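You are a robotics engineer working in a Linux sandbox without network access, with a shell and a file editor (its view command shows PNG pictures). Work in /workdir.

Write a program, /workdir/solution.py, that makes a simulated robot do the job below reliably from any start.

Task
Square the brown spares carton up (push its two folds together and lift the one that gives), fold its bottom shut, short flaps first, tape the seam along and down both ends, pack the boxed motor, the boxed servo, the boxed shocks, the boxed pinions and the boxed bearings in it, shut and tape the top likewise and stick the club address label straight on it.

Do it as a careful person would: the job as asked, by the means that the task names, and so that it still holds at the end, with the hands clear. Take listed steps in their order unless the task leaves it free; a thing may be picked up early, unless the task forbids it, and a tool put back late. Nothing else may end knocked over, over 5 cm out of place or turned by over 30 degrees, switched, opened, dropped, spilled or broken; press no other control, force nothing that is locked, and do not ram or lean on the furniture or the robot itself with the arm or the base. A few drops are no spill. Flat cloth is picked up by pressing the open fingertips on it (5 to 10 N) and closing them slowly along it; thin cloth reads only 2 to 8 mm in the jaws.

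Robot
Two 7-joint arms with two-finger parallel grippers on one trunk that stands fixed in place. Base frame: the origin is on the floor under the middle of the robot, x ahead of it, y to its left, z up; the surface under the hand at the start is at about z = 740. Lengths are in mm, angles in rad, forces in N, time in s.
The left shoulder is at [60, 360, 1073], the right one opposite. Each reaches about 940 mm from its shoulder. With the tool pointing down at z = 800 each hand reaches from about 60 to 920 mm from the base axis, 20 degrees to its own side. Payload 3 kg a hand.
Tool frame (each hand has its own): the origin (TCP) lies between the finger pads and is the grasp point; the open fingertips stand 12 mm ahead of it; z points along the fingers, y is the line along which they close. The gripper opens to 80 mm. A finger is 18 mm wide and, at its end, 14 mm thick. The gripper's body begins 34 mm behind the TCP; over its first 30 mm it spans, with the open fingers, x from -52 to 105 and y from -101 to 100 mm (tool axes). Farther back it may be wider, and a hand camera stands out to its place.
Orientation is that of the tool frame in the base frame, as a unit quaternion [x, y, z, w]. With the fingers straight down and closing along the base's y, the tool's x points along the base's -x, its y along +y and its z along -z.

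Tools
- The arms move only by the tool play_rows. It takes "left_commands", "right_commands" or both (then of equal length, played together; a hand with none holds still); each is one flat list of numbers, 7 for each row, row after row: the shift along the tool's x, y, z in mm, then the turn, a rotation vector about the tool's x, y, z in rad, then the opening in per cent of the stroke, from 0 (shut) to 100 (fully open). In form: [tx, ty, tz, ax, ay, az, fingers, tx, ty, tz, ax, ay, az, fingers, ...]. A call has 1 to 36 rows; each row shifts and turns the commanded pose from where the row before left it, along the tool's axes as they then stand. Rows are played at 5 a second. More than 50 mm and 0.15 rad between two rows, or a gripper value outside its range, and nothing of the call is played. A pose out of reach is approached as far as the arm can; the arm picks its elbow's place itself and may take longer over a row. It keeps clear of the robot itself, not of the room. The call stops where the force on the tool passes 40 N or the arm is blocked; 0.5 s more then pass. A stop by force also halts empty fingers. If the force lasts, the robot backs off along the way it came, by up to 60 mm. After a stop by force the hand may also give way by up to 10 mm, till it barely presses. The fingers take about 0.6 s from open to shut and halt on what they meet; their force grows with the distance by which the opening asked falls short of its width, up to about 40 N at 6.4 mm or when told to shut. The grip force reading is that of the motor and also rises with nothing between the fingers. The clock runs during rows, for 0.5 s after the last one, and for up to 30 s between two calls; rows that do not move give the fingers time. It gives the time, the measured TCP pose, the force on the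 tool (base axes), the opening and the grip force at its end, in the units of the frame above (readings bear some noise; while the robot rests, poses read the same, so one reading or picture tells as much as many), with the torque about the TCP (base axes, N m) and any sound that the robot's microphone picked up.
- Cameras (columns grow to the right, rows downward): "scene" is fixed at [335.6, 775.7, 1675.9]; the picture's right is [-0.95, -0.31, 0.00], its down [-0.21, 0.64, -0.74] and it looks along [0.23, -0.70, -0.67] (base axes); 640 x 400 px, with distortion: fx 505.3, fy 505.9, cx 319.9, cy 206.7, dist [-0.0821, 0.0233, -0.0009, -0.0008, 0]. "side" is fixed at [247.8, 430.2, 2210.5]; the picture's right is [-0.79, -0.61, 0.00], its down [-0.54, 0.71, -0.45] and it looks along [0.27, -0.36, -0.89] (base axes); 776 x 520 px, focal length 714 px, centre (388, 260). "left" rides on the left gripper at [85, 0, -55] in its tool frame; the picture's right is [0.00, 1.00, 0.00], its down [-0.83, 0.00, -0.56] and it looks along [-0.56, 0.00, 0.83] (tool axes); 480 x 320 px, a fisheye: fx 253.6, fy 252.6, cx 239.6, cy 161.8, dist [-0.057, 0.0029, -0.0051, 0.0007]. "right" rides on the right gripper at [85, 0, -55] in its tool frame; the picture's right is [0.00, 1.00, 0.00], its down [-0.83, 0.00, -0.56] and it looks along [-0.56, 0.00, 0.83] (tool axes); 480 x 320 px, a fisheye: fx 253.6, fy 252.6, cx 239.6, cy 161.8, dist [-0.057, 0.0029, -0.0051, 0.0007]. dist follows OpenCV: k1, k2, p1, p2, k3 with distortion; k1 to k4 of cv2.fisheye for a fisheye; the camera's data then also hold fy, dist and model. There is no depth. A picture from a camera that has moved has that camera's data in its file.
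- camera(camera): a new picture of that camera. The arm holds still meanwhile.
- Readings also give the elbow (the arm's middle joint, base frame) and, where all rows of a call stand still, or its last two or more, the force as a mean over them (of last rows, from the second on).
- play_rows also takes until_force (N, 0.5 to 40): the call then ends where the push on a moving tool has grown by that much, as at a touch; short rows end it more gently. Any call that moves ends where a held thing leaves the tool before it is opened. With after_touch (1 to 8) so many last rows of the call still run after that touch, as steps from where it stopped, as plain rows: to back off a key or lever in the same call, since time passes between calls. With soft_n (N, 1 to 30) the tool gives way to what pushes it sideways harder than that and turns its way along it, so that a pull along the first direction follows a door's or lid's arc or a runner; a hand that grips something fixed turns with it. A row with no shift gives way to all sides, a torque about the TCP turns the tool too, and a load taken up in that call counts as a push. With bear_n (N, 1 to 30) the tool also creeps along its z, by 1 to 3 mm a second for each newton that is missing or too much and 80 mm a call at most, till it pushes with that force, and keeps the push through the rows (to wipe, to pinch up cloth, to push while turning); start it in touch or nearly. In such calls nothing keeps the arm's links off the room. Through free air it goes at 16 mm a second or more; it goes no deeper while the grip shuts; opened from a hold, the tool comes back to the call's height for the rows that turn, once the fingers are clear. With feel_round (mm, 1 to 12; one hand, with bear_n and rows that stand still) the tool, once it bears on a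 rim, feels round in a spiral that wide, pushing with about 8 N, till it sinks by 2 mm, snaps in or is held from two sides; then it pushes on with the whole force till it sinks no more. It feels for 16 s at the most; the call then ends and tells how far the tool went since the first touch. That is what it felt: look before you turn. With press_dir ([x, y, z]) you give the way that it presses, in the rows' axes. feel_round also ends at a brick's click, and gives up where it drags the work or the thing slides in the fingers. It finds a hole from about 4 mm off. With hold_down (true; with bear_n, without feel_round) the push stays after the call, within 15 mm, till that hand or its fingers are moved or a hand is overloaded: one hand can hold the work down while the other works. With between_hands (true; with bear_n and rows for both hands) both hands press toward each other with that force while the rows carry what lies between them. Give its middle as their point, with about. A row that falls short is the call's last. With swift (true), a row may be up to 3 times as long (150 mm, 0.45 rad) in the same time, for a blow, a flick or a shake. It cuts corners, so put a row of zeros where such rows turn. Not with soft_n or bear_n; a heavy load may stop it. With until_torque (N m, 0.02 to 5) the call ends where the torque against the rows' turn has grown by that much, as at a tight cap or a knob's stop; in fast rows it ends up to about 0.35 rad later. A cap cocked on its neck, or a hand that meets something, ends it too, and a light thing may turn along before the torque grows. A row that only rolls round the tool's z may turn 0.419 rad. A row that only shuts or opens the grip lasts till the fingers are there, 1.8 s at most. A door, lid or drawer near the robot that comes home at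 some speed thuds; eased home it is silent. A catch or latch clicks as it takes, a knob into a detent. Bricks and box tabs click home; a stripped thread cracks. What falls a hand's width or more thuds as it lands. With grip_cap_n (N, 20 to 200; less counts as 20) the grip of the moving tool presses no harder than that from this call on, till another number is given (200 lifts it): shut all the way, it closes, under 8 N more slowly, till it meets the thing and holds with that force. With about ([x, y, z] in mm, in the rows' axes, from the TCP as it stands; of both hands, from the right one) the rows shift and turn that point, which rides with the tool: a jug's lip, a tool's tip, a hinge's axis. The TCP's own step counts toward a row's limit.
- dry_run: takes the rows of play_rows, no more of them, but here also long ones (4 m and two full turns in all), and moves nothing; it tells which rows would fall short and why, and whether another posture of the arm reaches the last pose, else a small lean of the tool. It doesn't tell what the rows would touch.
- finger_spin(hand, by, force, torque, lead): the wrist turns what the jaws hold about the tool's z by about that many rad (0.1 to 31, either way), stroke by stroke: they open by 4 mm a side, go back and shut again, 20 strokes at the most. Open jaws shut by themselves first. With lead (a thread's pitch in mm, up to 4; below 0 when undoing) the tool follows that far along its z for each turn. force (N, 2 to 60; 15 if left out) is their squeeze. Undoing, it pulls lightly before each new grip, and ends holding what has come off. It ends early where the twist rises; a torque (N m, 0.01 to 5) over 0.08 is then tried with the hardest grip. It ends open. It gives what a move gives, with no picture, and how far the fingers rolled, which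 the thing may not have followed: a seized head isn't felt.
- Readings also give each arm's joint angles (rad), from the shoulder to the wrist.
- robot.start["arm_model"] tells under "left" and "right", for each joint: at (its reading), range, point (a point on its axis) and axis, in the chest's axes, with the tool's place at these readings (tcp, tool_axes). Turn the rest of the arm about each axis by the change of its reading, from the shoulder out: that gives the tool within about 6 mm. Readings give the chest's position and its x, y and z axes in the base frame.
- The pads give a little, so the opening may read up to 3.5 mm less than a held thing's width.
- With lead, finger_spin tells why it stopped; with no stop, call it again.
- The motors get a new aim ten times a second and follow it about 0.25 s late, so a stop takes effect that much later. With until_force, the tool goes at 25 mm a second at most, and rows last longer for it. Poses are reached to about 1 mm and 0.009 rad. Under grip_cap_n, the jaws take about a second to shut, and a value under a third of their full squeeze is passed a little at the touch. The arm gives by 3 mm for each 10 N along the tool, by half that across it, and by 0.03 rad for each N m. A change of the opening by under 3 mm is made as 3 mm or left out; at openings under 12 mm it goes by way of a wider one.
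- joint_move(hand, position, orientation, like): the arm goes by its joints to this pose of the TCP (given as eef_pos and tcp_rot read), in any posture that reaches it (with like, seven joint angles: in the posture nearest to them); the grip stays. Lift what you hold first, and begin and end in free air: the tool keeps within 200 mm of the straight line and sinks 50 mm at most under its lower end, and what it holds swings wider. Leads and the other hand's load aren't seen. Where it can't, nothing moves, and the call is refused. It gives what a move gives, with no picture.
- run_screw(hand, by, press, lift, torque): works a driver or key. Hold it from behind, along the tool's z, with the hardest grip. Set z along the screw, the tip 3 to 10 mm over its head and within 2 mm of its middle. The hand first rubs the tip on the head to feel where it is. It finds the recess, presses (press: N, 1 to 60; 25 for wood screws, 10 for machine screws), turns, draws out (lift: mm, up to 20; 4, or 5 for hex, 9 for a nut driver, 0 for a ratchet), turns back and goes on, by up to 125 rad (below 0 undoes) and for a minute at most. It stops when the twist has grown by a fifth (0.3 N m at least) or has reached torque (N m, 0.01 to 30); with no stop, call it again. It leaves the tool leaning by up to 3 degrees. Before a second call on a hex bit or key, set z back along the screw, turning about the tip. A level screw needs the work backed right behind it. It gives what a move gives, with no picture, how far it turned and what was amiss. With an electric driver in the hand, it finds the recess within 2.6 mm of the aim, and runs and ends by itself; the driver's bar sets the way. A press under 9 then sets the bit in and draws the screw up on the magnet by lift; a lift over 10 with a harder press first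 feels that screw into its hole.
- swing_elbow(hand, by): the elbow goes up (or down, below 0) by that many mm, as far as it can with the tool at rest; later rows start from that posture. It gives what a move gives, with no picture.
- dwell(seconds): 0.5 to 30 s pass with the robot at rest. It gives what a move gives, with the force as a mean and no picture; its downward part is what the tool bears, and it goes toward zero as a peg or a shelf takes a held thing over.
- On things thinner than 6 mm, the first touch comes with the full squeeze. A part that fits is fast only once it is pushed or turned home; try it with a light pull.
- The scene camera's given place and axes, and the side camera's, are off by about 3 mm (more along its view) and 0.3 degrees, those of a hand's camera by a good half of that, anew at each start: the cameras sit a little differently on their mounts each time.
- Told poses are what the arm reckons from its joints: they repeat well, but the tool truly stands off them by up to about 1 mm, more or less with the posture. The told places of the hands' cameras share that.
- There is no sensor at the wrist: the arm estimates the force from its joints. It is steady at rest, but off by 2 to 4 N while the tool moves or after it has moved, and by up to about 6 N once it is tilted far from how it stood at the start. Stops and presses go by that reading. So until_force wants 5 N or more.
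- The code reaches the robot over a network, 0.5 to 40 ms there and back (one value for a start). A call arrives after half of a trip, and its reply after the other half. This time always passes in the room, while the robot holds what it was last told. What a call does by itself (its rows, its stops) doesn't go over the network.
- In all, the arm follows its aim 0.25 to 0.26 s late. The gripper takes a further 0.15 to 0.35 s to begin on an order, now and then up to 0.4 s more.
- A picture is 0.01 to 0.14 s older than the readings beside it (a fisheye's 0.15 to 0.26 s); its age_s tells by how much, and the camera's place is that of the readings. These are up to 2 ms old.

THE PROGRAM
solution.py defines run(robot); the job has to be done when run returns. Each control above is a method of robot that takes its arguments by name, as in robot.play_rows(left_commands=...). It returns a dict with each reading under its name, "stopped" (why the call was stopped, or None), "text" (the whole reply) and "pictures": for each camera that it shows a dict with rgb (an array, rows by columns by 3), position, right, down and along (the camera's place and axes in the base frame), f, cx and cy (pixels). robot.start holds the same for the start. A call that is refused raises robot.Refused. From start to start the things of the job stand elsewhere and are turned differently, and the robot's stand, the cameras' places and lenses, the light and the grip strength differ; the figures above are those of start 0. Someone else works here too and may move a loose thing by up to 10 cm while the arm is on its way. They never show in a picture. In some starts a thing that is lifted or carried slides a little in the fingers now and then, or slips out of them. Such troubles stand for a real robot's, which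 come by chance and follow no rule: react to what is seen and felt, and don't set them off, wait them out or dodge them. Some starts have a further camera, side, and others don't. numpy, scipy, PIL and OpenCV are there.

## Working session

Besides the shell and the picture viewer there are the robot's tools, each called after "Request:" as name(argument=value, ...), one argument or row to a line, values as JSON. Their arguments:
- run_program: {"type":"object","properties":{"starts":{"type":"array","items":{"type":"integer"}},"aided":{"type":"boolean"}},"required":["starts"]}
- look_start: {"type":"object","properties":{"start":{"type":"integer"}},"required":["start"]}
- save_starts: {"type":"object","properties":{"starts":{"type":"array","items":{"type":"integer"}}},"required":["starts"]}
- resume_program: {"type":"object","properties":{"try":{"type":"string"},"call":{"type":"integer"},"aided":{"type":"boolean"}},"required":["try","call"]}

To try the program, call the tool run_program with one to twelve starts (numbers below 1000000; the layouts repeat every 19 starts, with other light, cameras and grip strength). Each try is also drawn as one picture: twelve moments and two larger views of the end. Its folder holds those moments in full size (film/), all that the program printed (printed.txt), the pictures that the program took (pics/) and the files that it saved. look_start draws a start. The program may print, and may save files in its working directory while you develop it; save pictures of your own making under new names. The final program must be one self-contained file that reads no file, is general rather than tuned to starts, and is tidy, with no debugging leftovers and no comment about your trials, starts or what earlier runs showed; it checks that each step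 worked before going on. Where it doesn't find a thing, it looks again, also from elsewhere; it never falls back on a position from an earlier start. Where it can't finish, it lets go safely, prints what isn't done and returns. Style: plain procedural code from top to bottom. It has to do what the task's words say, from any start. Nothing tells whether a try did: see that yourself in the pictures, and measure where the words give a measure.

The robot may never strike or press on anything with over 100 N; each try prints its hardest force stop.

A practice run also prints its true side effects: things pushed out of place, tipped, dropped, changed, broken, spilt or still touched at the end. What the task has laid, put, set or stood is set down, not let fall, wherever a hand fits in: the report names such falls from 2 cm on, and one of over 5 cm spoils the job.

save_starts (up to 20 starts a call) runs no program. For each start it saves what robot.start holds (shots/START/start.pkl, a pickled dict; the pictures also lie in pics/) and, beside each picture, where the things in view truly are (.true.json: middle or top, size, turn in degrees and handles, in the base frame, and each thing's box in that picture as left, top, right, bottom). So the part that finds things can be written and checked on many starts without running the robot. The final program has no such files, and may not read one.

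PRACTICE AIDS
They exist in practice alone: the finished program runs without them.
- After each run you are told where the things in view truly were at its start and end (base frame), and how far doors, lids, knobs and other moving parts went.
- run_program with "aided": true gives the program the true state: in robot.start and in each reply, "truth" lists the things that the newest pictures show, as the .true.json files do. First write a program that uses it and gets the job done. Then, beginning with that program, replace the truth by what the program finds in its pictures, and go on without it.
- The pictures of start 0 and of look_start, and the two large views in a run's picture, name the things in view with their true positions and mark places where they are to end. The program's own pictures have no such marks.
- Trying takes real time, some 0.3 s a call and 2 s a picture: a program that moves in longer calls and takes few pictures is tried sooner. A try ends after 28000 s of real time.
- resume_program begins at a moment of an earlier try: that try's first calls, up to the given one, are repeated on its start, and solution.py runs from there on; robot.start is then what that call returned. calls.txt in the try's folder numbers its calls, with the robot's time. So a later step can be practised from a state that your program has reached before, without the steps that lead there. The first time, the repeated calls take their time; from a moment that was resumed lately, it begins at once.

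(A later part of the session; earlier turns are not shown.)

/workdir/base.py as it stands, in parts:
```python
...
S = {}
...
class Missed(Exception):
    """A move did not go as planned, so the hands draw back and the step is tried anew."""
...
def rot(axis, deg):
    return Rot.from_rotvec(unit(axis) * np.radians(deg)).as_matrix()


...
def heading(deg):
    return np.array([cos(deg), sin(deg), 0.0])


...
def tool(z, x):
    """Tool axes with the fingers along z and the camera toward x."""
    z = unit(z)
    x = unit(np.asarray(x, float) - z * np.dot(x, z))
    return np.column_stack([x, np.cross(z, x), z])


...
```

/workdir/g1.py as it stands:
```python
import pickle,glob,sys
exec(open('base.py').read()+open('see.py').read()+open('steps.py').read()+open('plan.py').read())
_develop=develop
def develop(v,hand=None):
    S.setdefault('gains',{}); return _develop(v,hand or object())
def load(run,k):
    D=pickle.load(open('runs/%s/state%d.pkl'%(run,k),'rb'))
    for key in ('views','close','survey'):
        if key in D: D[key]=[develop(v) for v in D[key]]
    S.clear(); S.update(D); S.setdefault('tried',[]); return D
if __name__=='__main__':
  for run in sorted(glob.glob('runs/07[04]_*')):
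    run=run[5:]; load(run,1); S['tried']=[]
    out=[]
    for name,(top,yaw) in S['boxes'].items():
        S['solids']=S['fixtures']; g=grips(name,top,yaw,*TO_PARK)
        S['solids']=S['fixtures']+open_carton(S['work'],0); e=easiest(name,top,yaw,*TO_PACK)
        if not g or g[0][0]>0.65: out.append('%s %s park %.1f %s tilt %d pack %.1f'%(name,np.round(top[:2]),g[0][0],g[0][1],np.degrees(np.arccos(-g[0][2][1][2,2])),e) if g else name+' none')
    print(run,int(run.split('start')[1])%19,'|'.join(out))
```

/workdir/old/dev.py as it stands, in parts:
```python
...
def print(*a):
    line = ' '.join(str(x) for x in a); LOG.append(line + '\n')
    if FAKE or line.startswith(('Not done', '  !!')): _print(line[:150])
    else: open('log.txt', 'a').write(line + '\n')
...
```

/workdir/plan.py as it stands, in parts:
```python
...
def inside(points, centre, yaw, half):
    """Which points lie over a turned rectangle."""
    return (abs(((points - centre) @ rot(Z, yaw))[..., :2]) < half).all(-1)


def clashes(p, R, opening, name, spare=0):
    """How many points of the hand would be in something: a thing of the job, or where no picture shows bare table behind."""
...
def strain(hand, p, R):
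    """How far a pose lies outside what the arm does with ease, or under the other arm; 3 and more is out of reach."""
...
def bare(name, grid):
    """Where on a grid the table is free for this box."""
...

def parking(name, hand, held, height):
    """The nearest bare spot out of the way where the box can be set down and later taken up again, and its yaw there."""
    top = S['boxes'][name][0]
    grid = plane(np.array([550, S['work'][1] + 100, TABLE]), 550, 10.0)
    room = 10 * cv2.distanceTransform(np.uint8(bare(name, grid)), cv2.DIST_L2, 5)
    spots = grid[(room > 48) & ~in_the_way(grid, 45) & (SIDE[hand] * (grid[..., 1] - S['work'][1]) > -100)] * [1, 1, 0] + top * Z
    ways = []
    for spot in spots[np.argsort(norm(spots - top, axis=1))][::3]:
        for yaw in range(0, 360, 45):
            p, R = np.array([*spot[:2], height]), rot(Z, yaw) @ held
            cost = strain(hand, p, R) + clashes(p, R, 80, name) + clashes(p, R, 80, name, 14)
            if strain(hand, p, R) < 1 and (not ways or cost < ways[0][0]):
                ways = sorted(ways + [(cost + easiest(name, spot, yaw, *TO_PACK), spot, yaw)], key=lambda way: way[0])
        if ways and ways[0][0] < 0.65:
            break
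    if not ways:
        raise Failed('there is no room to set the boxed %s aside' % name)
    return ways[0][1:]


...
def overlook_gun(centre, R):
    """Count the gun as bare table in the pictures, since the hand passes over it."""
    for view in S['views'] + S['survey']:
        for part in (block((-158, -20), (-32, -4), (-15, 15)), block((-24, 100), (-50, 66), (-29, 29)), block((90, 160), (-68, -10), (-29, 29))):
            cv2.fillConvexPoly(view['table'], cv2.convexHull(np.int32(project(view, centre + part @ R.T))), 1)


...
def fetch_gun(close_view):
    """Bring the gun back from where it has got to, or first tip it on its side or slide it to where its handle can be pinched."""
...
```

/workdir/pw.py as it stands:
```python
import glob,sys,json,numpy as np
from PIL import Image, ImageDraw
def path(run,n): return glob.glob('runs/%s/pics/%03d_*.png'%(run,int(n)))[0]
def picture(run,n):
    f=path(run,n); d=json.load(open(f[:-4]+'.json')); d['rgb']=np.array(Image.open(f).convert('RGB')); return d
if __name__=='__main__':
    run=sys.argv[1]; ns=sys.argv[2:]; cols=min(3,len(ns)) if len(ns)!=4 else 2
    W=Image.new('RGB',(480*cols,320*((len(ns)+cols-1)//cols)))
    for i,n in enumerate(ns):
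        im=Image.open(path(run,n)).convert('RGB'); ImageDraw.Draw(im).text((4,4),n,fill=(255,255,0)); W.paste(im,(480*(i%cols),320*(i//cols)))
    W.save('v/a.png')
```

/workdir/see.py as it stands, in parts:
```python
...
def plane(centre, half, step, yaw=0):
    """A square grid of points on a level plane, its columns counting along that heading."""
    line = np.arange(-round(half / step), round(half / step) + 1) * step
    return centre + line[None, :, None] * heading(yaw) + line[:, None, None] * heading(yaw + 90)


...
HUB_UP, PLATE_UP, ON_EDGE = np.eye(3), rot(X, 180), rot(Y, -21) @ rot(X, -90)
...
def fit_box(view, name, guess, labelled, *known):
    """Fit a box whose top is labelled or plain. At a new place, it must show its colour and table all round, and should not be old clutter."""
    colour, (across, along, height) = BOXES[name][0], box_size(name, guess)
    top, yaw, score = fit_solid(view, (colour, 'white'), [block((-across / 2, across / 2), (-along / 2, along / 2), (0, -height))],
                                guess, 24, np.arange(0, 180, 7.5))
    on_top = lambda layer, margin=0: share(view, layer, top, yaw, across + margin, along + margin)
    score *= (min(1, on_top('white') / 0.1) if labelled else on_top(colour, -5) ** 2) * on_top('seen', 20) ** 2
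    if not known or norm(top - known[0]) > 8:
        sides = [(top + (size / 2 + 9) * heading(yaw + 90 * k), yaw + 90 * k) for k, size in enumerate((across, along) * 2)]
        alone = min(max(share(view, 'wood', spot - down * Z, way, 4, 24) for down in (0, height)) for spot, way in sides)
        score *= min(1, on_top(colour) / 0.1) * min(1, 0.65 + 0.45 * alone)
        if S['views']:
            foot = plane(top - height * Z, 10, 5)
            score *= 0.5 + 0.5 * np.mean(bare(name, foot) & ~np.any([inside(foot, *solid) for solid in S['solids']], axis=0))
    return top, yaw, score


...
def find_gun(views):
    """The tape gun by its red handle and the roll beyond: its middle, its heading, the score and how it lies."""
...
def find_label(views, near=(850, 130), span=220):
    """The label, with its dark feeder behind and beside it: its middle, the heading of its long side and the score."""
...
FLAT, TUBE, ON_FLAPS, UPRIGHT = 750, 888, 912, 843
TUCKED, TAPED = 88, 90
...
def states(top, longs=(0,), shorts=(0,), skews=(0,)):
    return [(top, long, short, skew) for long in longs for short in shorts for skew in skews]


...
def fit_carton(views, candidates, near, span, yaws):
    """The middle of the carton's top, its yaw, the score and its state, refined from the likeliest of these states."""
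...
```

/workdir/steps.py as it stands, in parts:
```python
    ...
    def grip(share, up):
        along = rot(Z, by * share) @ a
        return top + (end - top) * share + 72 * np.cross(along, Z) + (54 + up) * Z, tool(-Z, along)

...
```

```bash
cd /workdir; python3 - <<'E'
s=open('see.py').read()
s=s.replace("""            foot = plane(top - height * Z, 10, 5)
            score *= 0.5 + 0.5 * np.mean(bare(name, foot) & ~np.any([inside(foot, *solid) for solid in S['solids']], axis=0))
""","""            score *= 0.5 + 0.5 * min(vacant(name, plane(top - down * Z, 10, 5)) for down in (0, height / 2, height))
""")
open('see.py','w').write(s)
s=open('plan.py').read()
s=s.replace('''def parking(name''','''def vacant(name, grid):
    """How much of a grid has been seen free, and lies clear of the other things of the job."""
    return np.mean(bare(name, grid) & ~np.any([inside(grid, *solid) for solid in S['solids']], axis=0))


def parking(name''')
open('plan.py','w').write(s)
E
python3 h10.py 106_start5006 583,584,587,588 600,601,604,605 622,623,627,628 > o1.txt & 
ls runs/101_start213/pics/*.png | xargs -n1 basename | tr '\n' ' ' | cut -c1-2500; echo; ls runs/102_start213/pics/*.png | xargs -n1 basename | tr '\n' ' '; echo;  ls runs/106_start5019/pics/*.png | xargs -n1 basename | tr '\n' ' '; wait; cat o1.txt; nproc
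```

```text
000_left.png 000_right.png 000_scene.png 000_side.png 005_left.png 006_right.png 009_left.png 010_right.png 016_left.png 029_left.png 039_left.png 057_left.png 076_left.png 095_left.png 1001_left.png 1002_right.png 1005_left.png 1006_right.png 1009_left.png 1010_right.png 1017_left.png 1018_right.png 1023_left.png 1028_left.png 1029_right.png 1032_left.png 1033_right.png 1036_left.png 1037_right.png 1040_left.png 1041_right.png 1044_left.png 1045_right.png 1048_left.png 1049_right.png 1054_left.png 1059_left.png 1060_right.png 1063_left.png 1064_right.png 1067_left.png 1068_right.png 1071_left.png 1072_right.png 1076_left.png 1077_right.png 1080_left.png 1081_right.png 1093_left.png 1094_right.png 1099_left.png 1104_left.png 1105_right.png 1108_left.png 1109_right.png 110_left.png 1112_left.png 1113_right.png 1116_left.png 1117_right.png 1120_left.png 1121_right.png 1124_left.png 1125_right.png 1132_left.png 1133_right.png 116_left.png 117_right.png 121_left.png 122_right.png 129_left.png 144_left.png 161_left.png 177_left.png 178_right.png 189_left.png 190_right.png 211_left.png 212_right.png 228_left.png 229_right.png 240_left.png 241_right.png 252_left.png 253_right.png 270_left.png 271_right.png 283_left.png 284_right.png 288_right.png 304_right.png 350_right.png 353_right.png 364_left.png 365_right.png 370_right.png 385_left.png 386_right.png 397_left.png 398_right.png 414_left.png 415_right.png 421_left.png 431_left.png 432_right.png 437_left.png 450_left.png 451_right.png 456_left.png 461_left.png 462_right.png 465_left.png 466_right.png 469_left.png 470_right.png 473_left.png 474_right.png 478_left.png 479_right.png 482_left.png 483_right.png 489_left.png 490_right.png 495_left.png 500_left.png 501_right.png 504_left.png 505_right.png 508_left.png 509_right.png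 512_left.png 513_right.png 517_left.png 518_right.png 521_left.png 522_right.png 527_left.png 532_left.png 533_right.png 536_left.png 537_right.png 540_left.png 541_right.png 544_left.png 545_right.png 548_left.png 549_right.png 552_left.png 553_right.png 566_left.png 567_right.png 572_left.png 577_left.png 578_right.png 581_left.png 582_right.png 585_left.png 586_right.png 590_left.png 591_right.png 594_left.png 595_right.png 598_left.png 599_right.png 604_left.png 609_left.png 610_right.png 613_left.png 614_right.png 617_left.png 618_right.png 621_left.png 622_right.png 625_left.png 626_right.png 630_left.png 631_right.png 637_left.png 638_right.png 643_left.png 648_left.png 649_right.png 

000_left.png 000_right.png 000_scene.png 000_side.png 005_left.png 006_right.png 009_left.png 010_right.png 016_left.png 035_left.png 054_left.png 070_left.png 089_left.png 106_left.png 122_left.png 123_right.png 135_left.png 136_right.png 157_left.png 158_right.png 174_left.png 175_right.png 186_left.png 187_right.png 198_left.png 199_right.png 216_left.png 217_right.png 229_left.png 230_right.png 235_right.png 251_right.png 299_right.png 302_right.png 314_left.png 315_right.png 319_right.png 334_left.png 335_right.png 347_left.png 348_right.png 364_left.png 365_right.png 370_left.png 385_left.png 386_right.png 391_left.png 407_left.png 408_right.png 413_left.png 428_left.png 429_right.png 434_left.png 448_left.png 449_right.png 456_left.png 470_left.png 471_right.png 487_left.png 488_right.png 501_left.png 502_right.png 506_right.png 521_right.png 527_right.png 530_right.png 542_left.png 543_right.png 547_right.png 563_right.png 607_right.png 610_right.png 621_left.png 622_right.png 627_right.png 633_left.png 641_left.png 663_left.png 664_right.png 
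000_left.png 000_right.png 000_scene.png 000_side.png 004_left.png 005_right.png 009_left.png 010_right.png 016_left.png 035_left.png 054_left.png 072_left.png 090_left.png 107_left.png 108_right.png 120_left.png 121_right.png 142_left.png 143_right.png 159_left.png 160_right.png 171_left.png 172_right.png 183_left.png 184_right.png 201_left.png 202_right.png 215_left.png 216_right.png 220_right.png 236_right.png 280_right.png 283_right.png 294_left.png 295_right.png 299_right.png 304_left.png 305_right.png 308_left.png 309_right.png 324_left.png 325_right.png 329_right.png 334_left.png 335_right.png 338_left.png 339_right.png 354_left.png 355_right.png 359_right.png 364_left.png 365_right.png 368_left.png 369_right.png 384_left.png 385_right.png 389_right.png 393_left.png 394_right.png 397_left.png 398_right.png 413_left.png 414_right.png 418_right.png 423_left.png 424_right.png 427_left.png 428_right.png 445_left.png 446_right.png 450_right.png 465_left.png 466_right.png 477_left.png 478_right.png 494_left.png 495_right.png 500_left.png 515_left.png 516_right.png 521_left.png 536_left.png 537_right.png 542_left.png 557_left.png 558_right.png 563_left.png 579_left.png 580_right.png 585_left.png 599_left.png 600_right.png 616_left.png 617_right.png 629_left.png 630_right.png 634_right.png 653_left.png 654_right.png 658_right.png 662_left.png 663_right.png 666_left.png 667_right.png 681_left.png 682_right.png 686_right.png 690_left.png 691_right.png 694_left.png 695_right.png 710_left.png 711_right.png 715_right.png 719_left.png 720_right.png 723_left.png 724_right.png 741_left.png 742_right.png 746_right.png 764_left.png 765_right.png 769_right.png 773_left.png 774_right.png 777_left.png 778_right.png 796_left.png 797_right.png 801_right.png 816_right.png 857_right.png 860_right.png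 871_left.png 872_right.png 877_right.png 883_left.png 891_left.png 913_left.png 914_right.png motor [613.   9. 780.] 113 0.87
servo [681.  89. 766.] 108 0.85
shocks [429.  20. 762.] 96 0.89
pinions [792. -49. 760.] 163 0.72
bearings [708.  -6. 764.] 90 0.73
583,584,587,588 motor [776. 136. 802.] 159 0.31 4.1s
583,584,587,588 servo [598. 148. 766.] 59 0.28 2.9s
583,584,587,588 shocks [ 557. -133.  762.] 85 0.33 2.8s
583,584,587,588 pinions [ 551. -204.  784.] 95 0.22 2.6s
583,584,587,588 bearings [404. 243. 764.] 4 0.66 2.9s
600,601,604,605 motor [762. 130. 802.] 142 0.46 3.8s
600,601,604,605 servo [642. 146. 766.] 120 0.24 2.8s
600,601,604,605 shocks [ 561. -208.  762.] 88 0.26 2.6s
600,601,604,605 pinions [599. 311. 760.] 38 0.29 2.7s
600,601,604,605 bearings [768. 220. 764.] 90 0.41 2.7s
622,623,627,628 motor [ 552. -213.  780.] 88 0.28 3.9s
622,623,627,628 servo [653. 147. 766.] 58 0.28 2.8s
622,623,627,628 shocks [ 547. -193.  762.] 92 0.31 2.9s
622,623,627,628 pinions [ 551. -204.  784.] 92 0.22 2.6s
622,623,627,628 bearings [404. 243. 764.] 2 0.61 2.8s
2
```

View /workdir/runs/106_start5019/film.png

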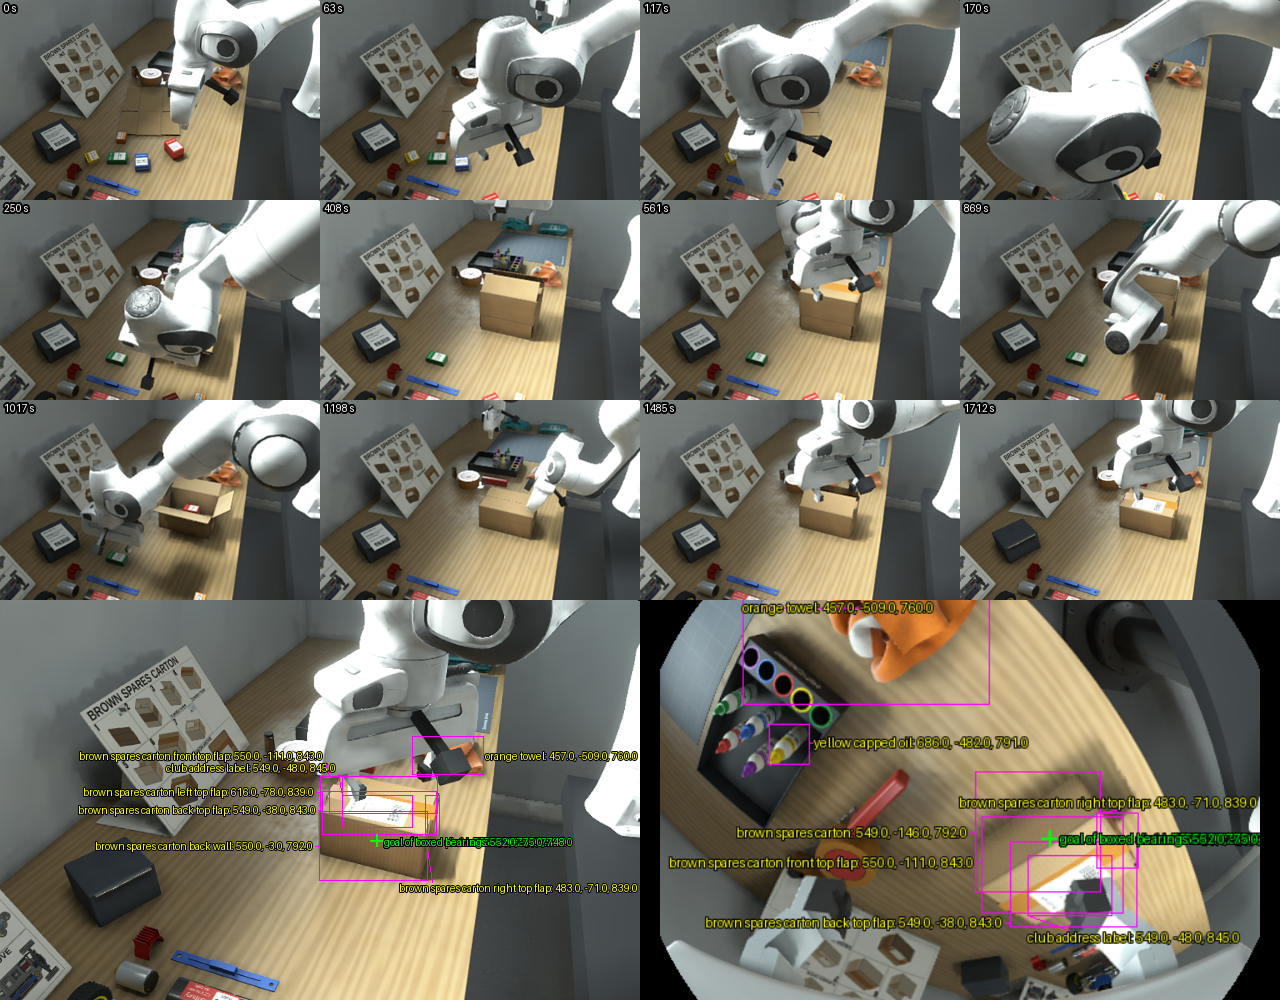

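```bash
cd /workdir; python3 pw.py 106_start5019 220 299 329 359 389 418 450 634 658 686 715 746; cat runs/106_start5019/printed.txt; cat > h11.py <<'E'
from g1 import *
from g1 import _develop
from pw import picture,path
run=sys.argv[1]
S.update(gains={},views=[],tried=[],parked=[])
ns=sorted(int(f.split('/')[-1].split('_')[0]) for f in glob.glob('runs/%s/pics/*.png'%run) if ('left' in f or 'right' in f) and not '/000' in f)
def V(n): return _develop(picture(run,n),'left' if 'left' in path(run,n) else 'right')
S['survey']=[V(n) for n in ns[:4]]
show=lambda f:'%s %.0f %.2f %s'%(np.round(f[0]),f[1],f[2],'HUB' if f[3] is HUB_UP else 'PLATE' if f[3] is PLATE_UP else 'EDGE')
print('home',show(find_gun(S['survey'])))
for g in sys.argv[2:]: print(g,show(find_gun([V(int(n)) for n in g.split(',')])))
E
python3 h11.py 106_start5019 220 299 304,305,308,309 329 359 389 418 450 634 658 686 715 746 769 801 877; sed -n 1,418p steps.py | grep -n "def " 
```

```text
home [ 773. -338.  769.] 10 0.87 HUB
220 [ 773. -339.  769.] 9 0.89 HUB
299 [ 708. -317.  769.] 6 0.41 HUB
304,305,308,309 [ 708. -315.  769.] 7 0.88 HUB
329 [ 706. -317.  769.] 6 0.40 HUB
359 [ 704. -317.  769.] 6 0.39 HUB
389 [ 699. -319.  769.] 6 0.34 HUB
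418 [ 696. -320.  769.] 6 0.32 HUB
450 [ 772. -305.  769.] 0 0.89 HUB
634 [ 772. -304.  769.] 0 0.89 HUB
658 [ 750. -286.  769.] -6 0.89 HUB
686 [ 704. -320.  769.] 3 0.38 HUB
715 [ 698. -322.  769.] 3 0.32 HUB
746 [ 774. -304.  769.] 0 0.89 HUB
769 [ 722. -287.  769.] -2 0.58 HUB
801 [ 771. -307.  769.] 0 0.89 HUB
877 [ 772. -310.  769.] 0 0.90 HUB
5:def pusher(hinge, out, lean, reach, up):
11:def on_flap(hinge, out, lean, angle, radius, face=1):
22:def both(make, outs, rows, **options):
26:def around(top, left, right):
31:def by_the_ends(top, swing):
37:def pinch(across):
41:def squeeze(left, right, across, speed):
49:def reach_down(hand, p, R):
54:def drag(hand, p, R, shift, press):
63:def slide_flat(centre, turn, goal):
75:def square_up(centre, u, higher):
80:    def stay(t):
85:    def give(t, up=0):
114:def roll_over(middle, across, half, end, rolls, tilts, lifts):
116:    def poses(share, inward, up):
135:def turn_carton(top, a, end):
139:    def grip(share, up):
154:def spread(rim, out, half, opening, most, seconds):
168:def spread_short(top, a):
175:def fold_short(top, a):
193:def fold_long(top, b, loaded):
218:def gun_pose(point, a, lean):
225:def gun_raised(centre, yaw, share):
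234:def gun_carried(centre):
238:def gun_has_slid():
248:def take_gun(centre, yaw):
263:def put_gun(centre, yaw):
279:def hang_gun(centre, facing):
294:def rips(target):
301:def along_wall(wall, start, end, press):
316:def hold_shut(top, a):
329:def tape(top, a):
377:def by_label(middle, along, depth, up):
382:def peel_label(middle, along):
397:def stick_label(top, yaw):
```

View /workdir/v/a.png

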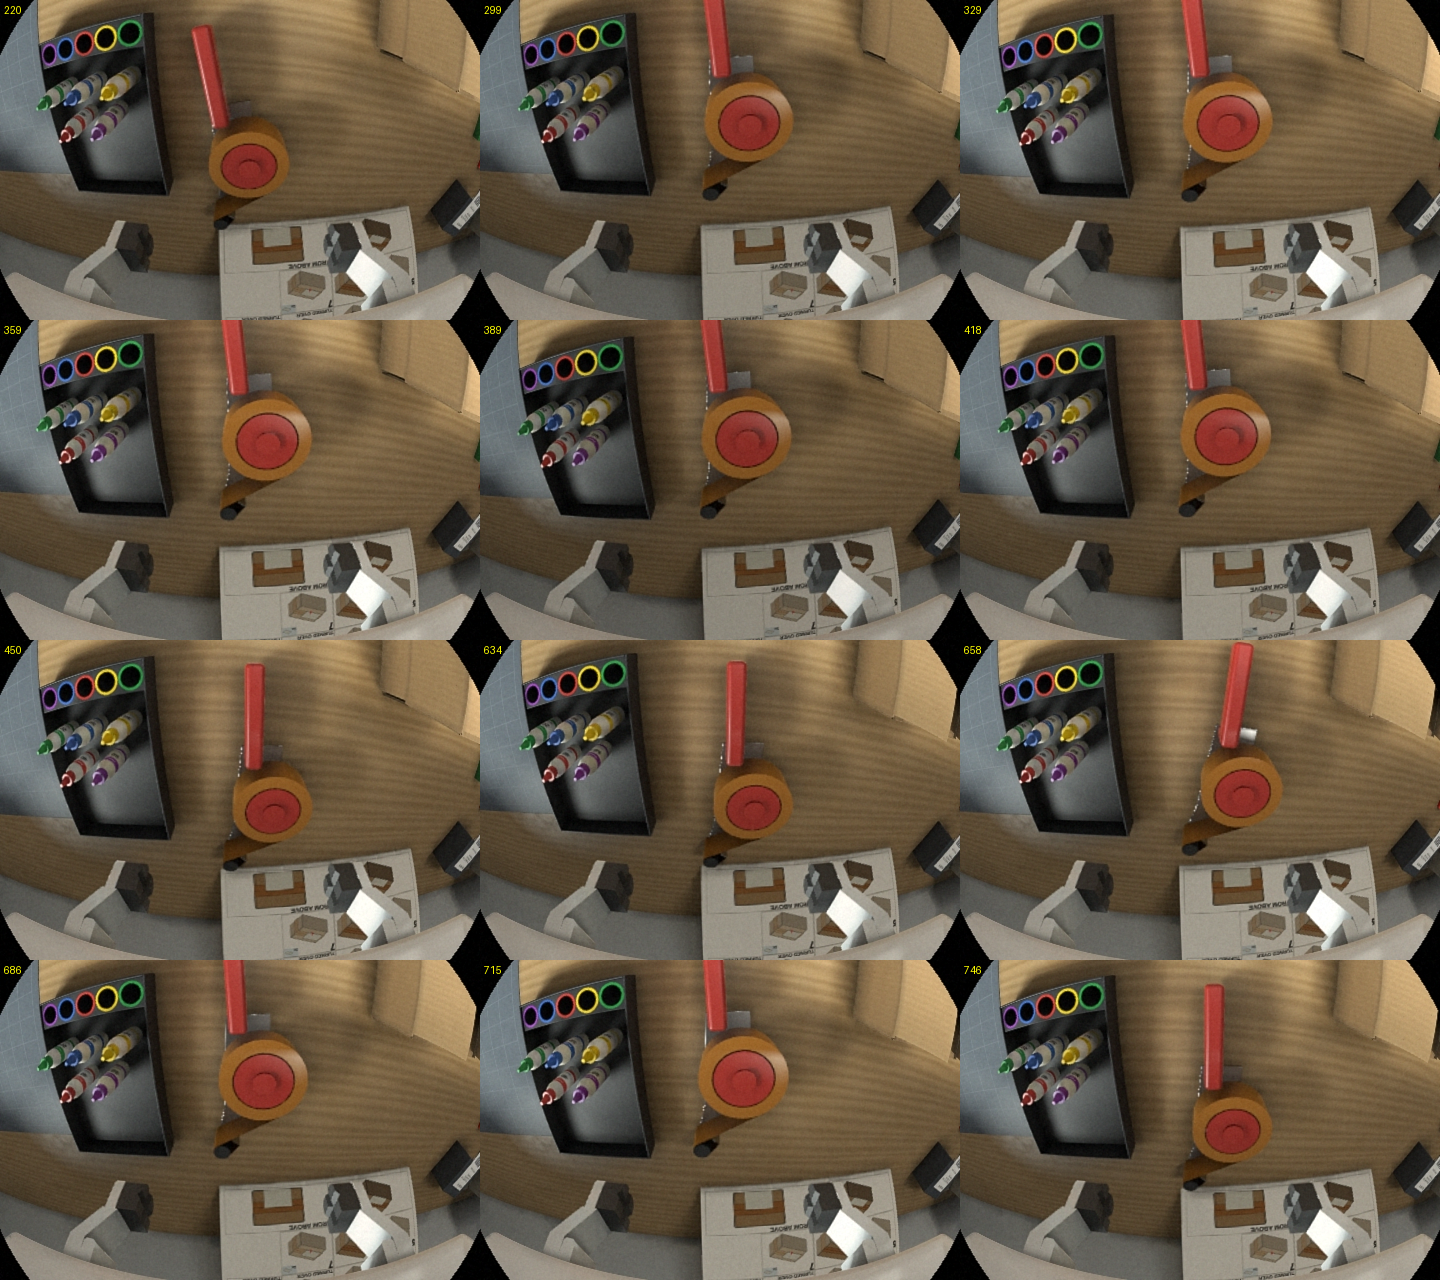

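```bash
cd /workdir; sed -n 215,418p steps.py; sed -n 255,330p runs/106_start5019/calls.txt | tr '\n' ';'; head -3 runs/106_start5019/calls.txt
```

```text
ROLLER = np.array([141.5, -51.0, 0.0])


def gun_pose(point, a, lean):
    """The hand's pose that has the roller's middle at a point and the handle leaning back against a."""
    gx, gy = a * sin(lean) - Z * cos(lean), a * cos(lean) + Z * sin(lean)
    G = np.column_stack([gx, gy, np.cross(gx, gy)])
    return point + G @ (GUN_GRIP[0] - S['slid'] * X - ROLLER), G @ GUN_GRIP[1]


def gun_raised(centre, yaw, share):
    """The hand's pose with the gun turned that share of the way to upright, its nose drawn back along the table."""
    nose, flat = np.array([141.5, -51.0, -27.0]), rot(Z, yaw)
    upright = gun_pose(Z, X, 0)[1] @ GUN_GRIP[1].T
    G = between((Z, flat), (Z, upright), share)[1]
    spot = np.array([*centre[:2], 767.0]) + flat @ (nose + 3 * X) + [-330 * share, 80 * share, 12 * np.hypot(*G[2, :2]) + min(30 * share, 1.5)]
    return spot + G @ (GUN_GRIP[0] - S['slid'] * X - nose), G @ GUN_GRIP[1]


def gun_carried(centre):
    return gun_pose(np.array([centre[0] - 90, centre[1] + 70, 830]), X, 0)


def gun_has_slid():
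    """Note and tell how far the gun has slid through the fingers, by how much of its handle the camera misses."""
    view, = photos('right')
    p, R = pose('right')
    handle = p + (block(range(-115, -60, 5), (-22, -14), (11,)) - GUN_GRIP[0]) @ GUN_GRIP[1] @ R.T
    missing = (sample(view, 'red', handle.reshape(-1, 2, 3)) < 0.5).all(1).sum()
    S['slid'] = 48 + 5 * missing if missing else 0
    return S['slid']


def take_gun(centre, yaw):
    """Grip the handle hard against the roll, and stand the gun on its nose so that its weight cannot twist it in the jaws."""
    S['slid'] = 0
    p, R = gun_raised(centre, yaw, 0)
    behind = p - 13 * heading(yaw)
    S['grip'].update(right=44)
    travel(right=(behind + 200 * Z, R))
    move(right=(behind + 45 * Z, R), speed=150)
    reach_down('right', behind, R)
    move(right=(p, R), speed=40)
    grasp('right', 17, 30, lambda: put_gun(centre, yaw))
    move(right=[gun_raised(centre, yaw, share) for share in np.linspace(0, 0.6, 13)], speed=100, spin=0.4)
    move(right=gun_carried(centre), speed=150)


def put_gun(centre, yaw):
    """Take the gun back round the side of the carton and lay it down; farther left if the hand has slid to where it needs more room."""
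    with suppress(Short):
        move(right=shifted('right', min(0, S['carton'][0][1] - 140 - aim('right')[0][1]) * Y), speed=150)
    for _ in range(2):
        gun_has_slid()
        travel(right=gun_carried(centre))
    centre = S['home'] + 38 * Y if S['slid'] else centre
    move(right=gun_raised(centre, yaw, 0.6), speed=120)
    move(right=[gun_raised(centre, yaw, share) for share in np.linspace(0.6, 0.1, 11)], speed=100, spin=0.4)
    move(right=gun_raised(centre, yaw, 0), speed=25, until_force=15)
    let_go('right', 44)
    move(right=shifted('right', -8 * heading(yaw)), speed=60)
    move(right=shifted('right', 200 * Z))


def hang_gun(centre, facing):
    """Lift the gun by its handle's end, so that it swings in the jaws and hangs. Tip its nose ahead and lay it down hub up."""
    (p, R), nose, upright = aim('right'), centre + [30, -18, -29], tool(-Z, facing * X)
    raised = lambda angle: (nose + rot(Y, angle) @ [-285, 0, 29], rot(Y, -np.interp(angle, [35, 80], [0, 52])) @ upright)
    out = (p - [60, -360, 0]) * [1, 1, 0]
    high = p * [1, 1, 0] + 1140 * Z - out * max(0, 1 - 735 / norm(out))
    move(right=[(high, R), (high + (nose - high) * Y, R)], speed=110)
    travel(right=(nose + [-70, 0, 400], upright), speed=150)
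    S['read'] = S['robot'].swing_elbow(hand='right', by=300)
    move(right=[(raised(80)[0] + 40 * Z, raised(80)[1]), raised(80)], speed=100, spin=0.5)
    move(right=[raised(angle) for angle in range(75, 34, -5)] + [(centre + [-135, -18, 0], upright)], speed=80, spin=0.5)
    let_go('right', 44)
    move(right=shifted('right', 200 * Z))


def rips(target):
    """Step the roller on, and tell whether a length of tape was heard to come off the roll."""
    S['heard'] = []
    move(right=target, speed=40)
    return 'rip' in S['heard']


def along_wall(wall, start, end, press):
    """Press the roller on an end wall until the tape takes, and roll on until two more lengths of it have come off."""
    press = next((press + 1.5 * k for k in range(9) if rips(wall(start + 3 * (-1) ** k, press + 1.5 * k))), None)
    if press is None:
        raise Missed('the tape does not take on an end wall')
    lengths = 0
    for depth in np.linspace(start, end, 12)[1:]:
        lengths += rips(wall(depth, press + 1.2 + abs(depth - start) / 25))
        if lengths == 2:
            break
    if not lengths:
        raise Missed('the tape does not follow the roller')
    return depth, press


def hold_shut(top, a):
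    """Press both long flaps down at the near end; the fingers close as they sink, so as not to jam on steep flaps."""
    across = lambda up: pusher(top - 78 * a, -a, 20, 0, up)
    S['grip'].update(left=80)
    travel(left=across(100))
    free = force('left')[2]
    for opening, up in ((80, 46), (64, 35), (52, 21), (52, -3)):
        S['grip'].update(left=opening)
        move(left=across(up), speed=50)
    if force('left')[2] - free < 5:
        raise Missed('the flaps are not under the hand')


def tape(top, a):
    """Roll the tape up the far wall, along the seam and down the near wall, while the left hand holds the flaps down."""
    b, face = np.cross(Z, a), top + 2 * Z
    roller = lambda along, up, lean: gun_pose(face + along * a + up * Z, a, lean)
    far = lambda depth, press: roller(116 - press, -depth, -42)
    near = lambda depth, press: roller(press - 116, -depth, 75)
    beside = lambda reach, up: pusher(top + 58 * b, b, 40, reach, up)
    p, R = roller(136, -30, -30)
    travel(right=(p - 140 * b, R))
    if gun_has_slid():
        raise Missed('the tape gun has slid in the fingers')
    move(right=[(p, R), far(45, -9)], speed=110)
    _, press = along_wall(far, 44, 2, -1.5)
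    move(right=far(6, press + 2.5), speed=20)
    S['heard'] = []
    move(right=[roller(104 + 14 * cos(t), 14 * sin(t), t * 0.52 - 42) for t in range(0, 91, 15)] + [roller(92, 16, 5)], speed=60)
    free, up = force('right')[2], 14.0
    for _ in range(8):
        move(right=roller(90, up, 5), speed=20)
        push = force('right')[2] - free
        up -= np.clip((9 - push) / 2.4, -3, 2.5)
        if push > 5:
            break
    move(right=roller(25, up, 5), speed=40)
    move(left=shifted('left', 25 * Z), speed=60)
    move(left=shifted('left', 50 * Z + 120 * b - 20 * a))
    S['grip'].update(left=60)
    travel(left=beside(30, 60))
    move(left=[beside(0, 25), beside(0, -1)], speed=40)
    move(right=roller(-98, up, 5), speed=40)
    if 'snap' in S['heard']:
        raise Missed('the tape has torn')
    radius = up + 3.5
    move(right=[roller(-104 - radius * sin(t), radius * cos(t), 5 + t * 0.77) for t in range(0, 91, 15)], speed=80)
    depth, press = along_wall(near, 7, 51, 17 - radius)
    move(right=near(depth, press - 7), speed=40)
    move(right=[roller(press - 122, -60, 50), roller(press - 119, -60, 45)], speed=60)
    move(right=[roller(press - 119, -60, 35), roller(press - 119, -39, 38)], speed=25)
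    move(right=[roller(-145, -40, 38), roller(-150, -20, 20)], speed=120)
    move(left=shifted('left', 25 * Z), speed=60)
    move(left=shifted('left', 60 * Z + 100 * b))


# Labelling. As on the carton's instruction sheet, the label lies lengthwise and to one side of the seam.

LABEL_ASIDE = 28


def by_label(middle, along, depth, up):
    """The fingertips so far in from the label's free end, the hand sloping down toward it."""
    return at(middle + (depth - 57) * along + up * Z, tool(along * cos(45) - Z * sin(45), np.cross(Z, along)), [0, 0, 12])


def peel_label(middle, along):
    """Pinch the end of the label that stands out over its feeder and peel it off."""
    tips = lambda depth, up: by_label(middle, along, depth, up)
    S['grip'].update(left=32)
    travel(left=tips(-40, 150))
    move(left=[tips(-25, -3), tips(21, -3)], speed=80)
    # The glue takes hold of the lower finger at the first touch, so the pinch goes on after a stop by force.
    with suppress(Missed):
        move(left=tips(23, 12), speed=10)
    with suppress(Missed):
        jaws(left=0)
    move(left=[tips(23, 21), tips(18, 43), tips(12, 80)], speed=30)
    move(left=tips(-20, 180), speed=80)


def stick_label(top, yaw):
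    """Set the label's far edge down, lower it flat, hold it with the other hand while letting go, and dab it down."""
    a, b = heading(yaw), heading(yaw + 90)
    spot = top + LABEL_ASIDE * b + 2.5 * Z
    R = tool(a * cos(45) - Z * sin(45), b)
    held = lambda angle, up: at(spot + 57 * a + 94 * (Z * sin(angle) - a * cos(angle)) + up * Z, R, [0, 0, 12])
    press = lambda along, up: pusher(spot + along * a, a, 28, 0, up + 4)
    S['grip'].update(right=40)
    travel(left=held(56, 60), speed=120)
    move(left=[held(angle, 0) for angle in np.linspace(56, 9, 13)], speed=30)
    travel(right=pusher(spot + 120 * a - 120 * b, heading(yaw - 45), 15, 0, 120))
    travel(right=press(44, 40))
    move(right=press(44, -3), speed=30)
    S['grip'].update(left=14)
    move(left=shifted('left', 5 * Z + 4 * a), speed=10)
    jaws(left=14)
    move(left=shifted('left', 5 * Z - 40 * a), speed=20)
    move(left=shifted('left', 60 * Z - 80 * a), speed=80)
    for along in (22, 0, -22, -44):
        move(right=[shifted('right', 12 * Z), press(along, 9)], speed=80)
        move(right=press(along, -4), speed=30)
    move(right=press(-44, 60), speed=60)
255 517.4 s dwell;256 517.4 s camera;257 517.4 s camera;258 521.6 s play_rows;259 523.5 s play_rows;260 524.5 s dwell;261 524.5 s camera;262 528.3 s play_rows;263 531.2 s play_rows;264 532.2 s dwell;265 532.2 s camera;266 532.2 s camera;267 535.1 s play_rows;268 536.2 s dwell;269 536.2 s camera;270 536.2 s camera;271 555.6 s play_rows;272 558.3 s play_rows;273 560.9 s play_rows;274 562.8 s play_rows;275 568.0 s play_rows;276 570.9 s play_rows;277 572.6 s play_rows;278 574.6 s play_rows;279 575.7 s play_rows;280 577.0 s play_rows;281 579.7 s play_rows;282 581.4 s play_rows;283 582.4 s dwell;284 582.4 s camera;285 582.4 s camera;286 586.1 s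 play_rows;287 587.8 s play_rows;288 588.8 s dwell;289 588.8 s camera;290 592.7 s play_rows;291 595.7 s play_rows;292 596.7 s dwell;293 596.7 s camera;294 596.7 s camera;295 600.4 s play_rows;296 601.4 s dwell;297 601.4 s camera;298 601.4 s camera;299 619.2 s play_rows;300 621.9 s play_rows;301 623.8 s play_rows;302 625.9 s play_rows;303 630.2 s play_rows;304 633.1 s play_rows;305 634.9 s play_rows;306 636.2 s play_rows;307 637.3 s play_rows;308 638.7 s play_rows;309 641.6 s play_rows;310 643.5 s play_rows;311 644.5 s dwell;312 644.5 s camera;313 644.5 s camera;314 647.5 s play_rows;315 649.3 s play_rows;316 650.3 s dwell;317 650.3 s camera;318 655.0 s play_rows;319 658.1 s play_rows;320 659.1 s dwell;321 659.1 s camera;322 659.2 s camera;323 662.2 s play_rows;324 663.2 s dwell;325 663.2 s camera;326 663.2 s camera;327 681.7 s play_rows;328 684.9 s play_rows;329 686.7 s play_rows;330 688.6 s play_rows;1 0.9 s play_rows
2 3.9 s play_rows
3 4.9 s dwell
```

```bash
cd /workdir; sed -n 1,62p steps.py; cat > h12.py <<'E'
import g1
from g1 import *
from g1 import _develop
from pw import picture,path
run='106_start5019'
S.update(gains={},views=[],tried=[],parked=[],boxes={})
def V(n): return _develop(picture(run,n),'left' if 'left' in path(run,n) else 'right')
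S['survey']=[V(n) for n in (4,5,9,10)]
gun,turn,_,_=find_gun(S['survey']); label,along,_=find_label(S['survey'])
S['home']=gun; S['work']=np.array([558,np.clip(gun[1]+325,-170,-70),0])
S['views']=S['survey']+[V(n) for n in (16,35,54,72,90)]
top,yaw,sc,st=fit_carton([V(294),V(295)],states(ON_FLAPS,(TAPED,),(TUCKED,)),S['work']+912*Z,110,np.arange(-12,13,3.))
S['carton']=top,yaw; print(top,yaw)
S['solids']=[(label + 26 * heading(along) + 4 * Z, along, (64, 63)), (label + 4 * Z, along, (61, 42)),(top + 55 * Z, yaw, (110, 80))]
g1.rest=lambda:None
def sl(looked,hand,grip,shift): print('slide',hand,np.round(grip[0]),np.round(grip[1],2).tolist(),np.round(shift))
g1.slide=sl
def hv(*a): print('pinch',np.round(a[2])); raise Missed()
g1.hover=hv
for close,group in ((299,(304,305,308,309)),(329,(334,335,338,339)),(389,(393,394,397,398)),(418,(423,424,427,428))):
    def sv(shift=0): 
        S['survey']=[V(n) for n in group]; return S['survey']
    g1.survey=sv
    with suppress(Missed): fetch_gun(V(close))
E
python3 h12.py
```

```text
# Working the carton

def pusher(hinge, out, lean, reach, up):
    """Fingertips `reach` outside a hinge and `up` above it, the hand leaning outward."""
    R = tool(-Z * cos(lean) - out * sin(lean), out)
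    return at(hinge + reach * out + up * Z, R, [0, 0, 12])


def on_flap(hinge, out, lean, angle, radius, face=1):
    """Fingertips on a flap that is folded inward by `angle`; face 1 is its outside, -1 its inside."""
    if face > 0 and angle + lean < 0:
        # The flap leans out farther than the fingers do, so its edge rests against their sides.
        past = FLAP - radius
        return pusher(hinge, out, lean, -FLAP * sin(angle) - past * sin(lean) + 11 * cos(lean),
                      FLAP * cos(angle) - past * cos(lean) - 11 * sin(lean))
    off = face * (2 + 9 * abs(cos(angle + lean)))
    return pusher(hinge, out, lean, -radius * sin(angle) + off * cos(angle), radius * cos(angle) + off * sin(angle))


def both(make, outs, rows, **options):
    return move(*[[make(out, *row) for row in rows] for out in outs], **options)


def around(top, left, right):
    """Both hands high on their own sides of the carton, at these headings from it."""
    travel(pusher(top, heading(left), 12, 230, 190), pusher(top, heading(right), 12, 230, 190))


def by_the_ends(top, swing):
    """Both hands high beside the carton's ends. With its elbow swung out, the right arm passes the left hand."""
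    around(top, 135, -45)
    posture('right', aim('right'), [0.2 - swing / 2, 0.55, swing - 0.1, 1.3, 0.2 - swing / 2, 1.5, -2.2])


def pinch(across):
    return (force('left') - force('right')) @ across


def squeeze(left, right, across, speed):
    """Close both hands on the carton along a line, and make sure that they feel it between them."""
    free = pinch(across)
    move(left, right, speed=speed)
    if pinch(across) - free < 8:
        raise Missed('the carton is not between the hands')


def reach_down(hand, p, R):
    if go(hand, (p, R), speed=25, until_force=12):
        raise Missed('something is under the fingers')


def drag(hand, p, R, shift, press):
    """Set shut fingers on a thing, press and slide it along the table."""
    reach_down(hand, p + 28 * Z, R)
    if not go(hand, (p - 10 * Z, R), speed=8, until_force=6):
        raise Missed('the fingers have not met what they are to slide')
    go(hand, [shifted(hand, -press * Z), shifted(hand, shift - press * Z)], speed=40)
    go(hand, shifted(hand, 20 * Z), speed=50)


[541.5 -64.5 912. ] -1.0
slide right [ 738. -301.  812.] [[-0.84, -0.5, -0.23], [-0.49, 0.87, -0.08], [0.24, 0.04, -0.97]] [103.  38.   0.]
slide right [ 735. -311.  813.] [[-0.94, 0.26, -0.23], [0.28, 0.96, -0.08], [0.2, -0.14, -0.97]] [103.  38.   0.]
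slide right [ 731. -312.  812.] [[-0.97, 0.0, -0.23], [0.02, 1.0, -0.08], [0.23, -0.08, -0.97]] [103.  38.   0.]
pinch [ 564. -352.  769.]
```

```bash
cd /workdir; cat >> h12.py <<'E'
for close,group in ((299,(304,305,308,309)),(418,(423,424,427,428)),(658,(662,663,666,667)),(769,(773,774,777,778))):
    S['survey']=[V(n) for n in group]+[V(close)]
    centre,yaw,_,lie=find_gun(S['survey']); G=rot(Z,yaw)@lie; overlook_gun(centre,G)
    for facing in (-1,1):
        p, R = centre + G @ [-135, -18, 0], tool(-Z, facing * G[2, 2] * heading(yaw))
        keep=S['solids']; c=clashes(p,R,44,'gun'); S['solids']=[]; c0=clashes(p,R,44,'gun'); S['solids']=keep
        print(close,np.round(centre),facing,'clashes',c,'of them unseen',c0,'strain %.1f'%strain('right',p,R),'dist %.1f'%(norm(p-S['home'])/40))
E
python3 h12.py | tail -8
```

```text
299 [ 708. -315.  769.] -1 clashes 2 of them unseen 2 strain 0.0 dist 4.9
299 [ 708. -315.  769.] 1 clashes 2 of them unseen 2 strain 0.0 dist 4.9
418 [ 696. -319.  769.] -1 clashes 1 of them unseen 1 strain 0.0 dist 5.2
418 [ 696. -319.  769.] 1 clashes 1 of them unseen 1 strain 0.0 dist 5.2
658 [ 750. -286.  769.] -1 clashes 0 of them unseen 0 strain 0.0 dist 4.2
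658 [ 750. -286.  769.] 1 clashes 0 of them unseen 0 strain 0.0 dist 4.2
769 [ 723. -285.  769.] -1 clashes 0 of them unseen 0 strain 0.0 dist 4.7
769 [ 723. -285.  769.] 1 clashes 0 of them unseen 0 strain 0.0 dist 4.7
```

```bash
cd /workdir; grep -n "swing_elbow\|joint_move" runs/106_start5019/calls.txt | tr '\n' ';'; echo; sed -n 575,760p runs/106_start5019/calls.txt | sed 's/ s play_rows//; s/ s / /' | tr '\n' ';'
```

```text
119:119 266.2 s joint_move;157:157 345.3 s joint_move;166:166 373.2 s joint_move;390:390 821.9 s swing_elbow;433:433 915.4 s joint_move;442:442 936.4 s joint_move;551:551 1116.3 s joint_move;560:560 1144.8 s joint_move;676:676 1393.5 s swing_elbow;723:723 1487.8 s joint_move;730:730 1504.1 s swing_elbow;815:815 1636.0 s joint_move;856:856 1710.3 s joint_move;857:857 1712.3 s joint_move;
575 1179.2 dwell;576 1179.2 camera;577 1179.2 camera;578 1185.0;579 1186.8;580 1187.8 dwell;581 1187.8 camera;582 1192.9;583 1194.6;584 1195.5;585 1196.4;586 1197.5;587 1199.0;588 1200.7;589 1203.0;590 1203.9;591 1205.6;592 1207.6;593 1209.5;594 1210.6;595 1211.9;596 1214.0;597 1215.8;598 1216.8 dwell;599 1216.8 camera;600 1216.9 camera;601 1221.0;602 1222.7;603 1223.7 dwell;604 1223.7 camera;605 1227.6;606 1230.5;607 1231.5 dwell;608 1231.5 camera;609 1231.5 camera;610 1234.5;611 1235.5 dwell;612 1235.5 camera;613 1235.5 camera;614 1253.3;615 1255.3;616 1257.2;617 1260.1;618 1261.8;619 1264.0;620 1265.9;621 1267.0;622 1267.7;623 1269.6;624 1271.5;625 1272.5 dwell;626 1272.5 camera;627 1272.5 camera;628 1276.6;629 1278.3;630 1279.3 dwell;631 1279.3 camera;632 1283.6;633 1286.5;634 1287.5 dwell;635 1287.5 camera;636 1287.5 camera;637 1290.5;638 1291.5 dwell;639 1291.5 camera;640 1291.5 camera;641 1309.5;642 1313.8;643 1315.6;644 1317.5;645 1322.0;646 1324.9;647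 1326.7;648 1328.7;649 1329.8;650 1331.2;651 1335.2;652 1337.0;653 1338.0 dwell;654 1338.0 camera;655 1338.1 camera;656 1342.3;657 1344.0;658 1345.0 dwell;659 1345.0 camera;660 1349.0;661 1352.0;662 1353.0 dwell;663 1353.0 camera;664 1353.0 camera;665 1355.9;666 1356.9 dwell;667 1356.9 camera;668 1357.0 camera;669 1376.0;670 1380.2;671 1381.9;672 1384.8;673 1386.7;674 1391.0;675 1392.7;676 1393.5 swing_elbow;677 1396.5;678 1402.0;679 1404.3;680 1405.8;681 1406.5;682 1409.6;683 1410.6 dwell;684 1410.6 camera;685 1410.6 camera;686 1414.5;687 1416.2;688 1417.2 dwell;689 1417.2 camera;690 1422.4;691 1424.1;692 1425.0;693 1426.4;694 1428.1;695 1429.1;696 1430.8;697 1433.1;698 1434.0;699 1435.7;700 1438.3;701 1440.2;702 1441.3;703 1442.6;704 1445.3;705 1447.2;706 1448.2 dwell;707 1448.2 camera;708 1448.2 camera;709 1452.7;710 1455.2;711 1456.2 dwell;712 1456.2 camera;713 1460.5;714 1463.4;715 1464.4 dwell;716 1464.4 camera;717 1464.5 camera;718 1468.2;719 1469.2 dwell;720 1469.2 camera;721 1469.2 camera;722 1485.2;723 1487.8 joint_move;724 1490.3;725 1492.8;726 1495.8;727 1497.7;728 1501.8;729 1503.3;730 1504.1 swing_elbow;731 1507.0;732 1512.5;733 1514.5;734 1516.0;735 1517.4;736 1520.5;737 1521.5 dwell;738 1521.5 camera;739 1521.5 camera;740 1525.6;741 1527.5;742 1528.5 dwell;743 1528.5 camera;744 1533.4;745 1535.1;746 1536.5;747 1537.4;748 1538.5;749 1539.6;750 1541.4;751 1543.7;752 1544.6;753 1546.3;754 1550.2;755 1551.9;756 1553.2;757 1554.2 dwell;758 1554.2 camera;759 1556.7;760 1557.4;
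```

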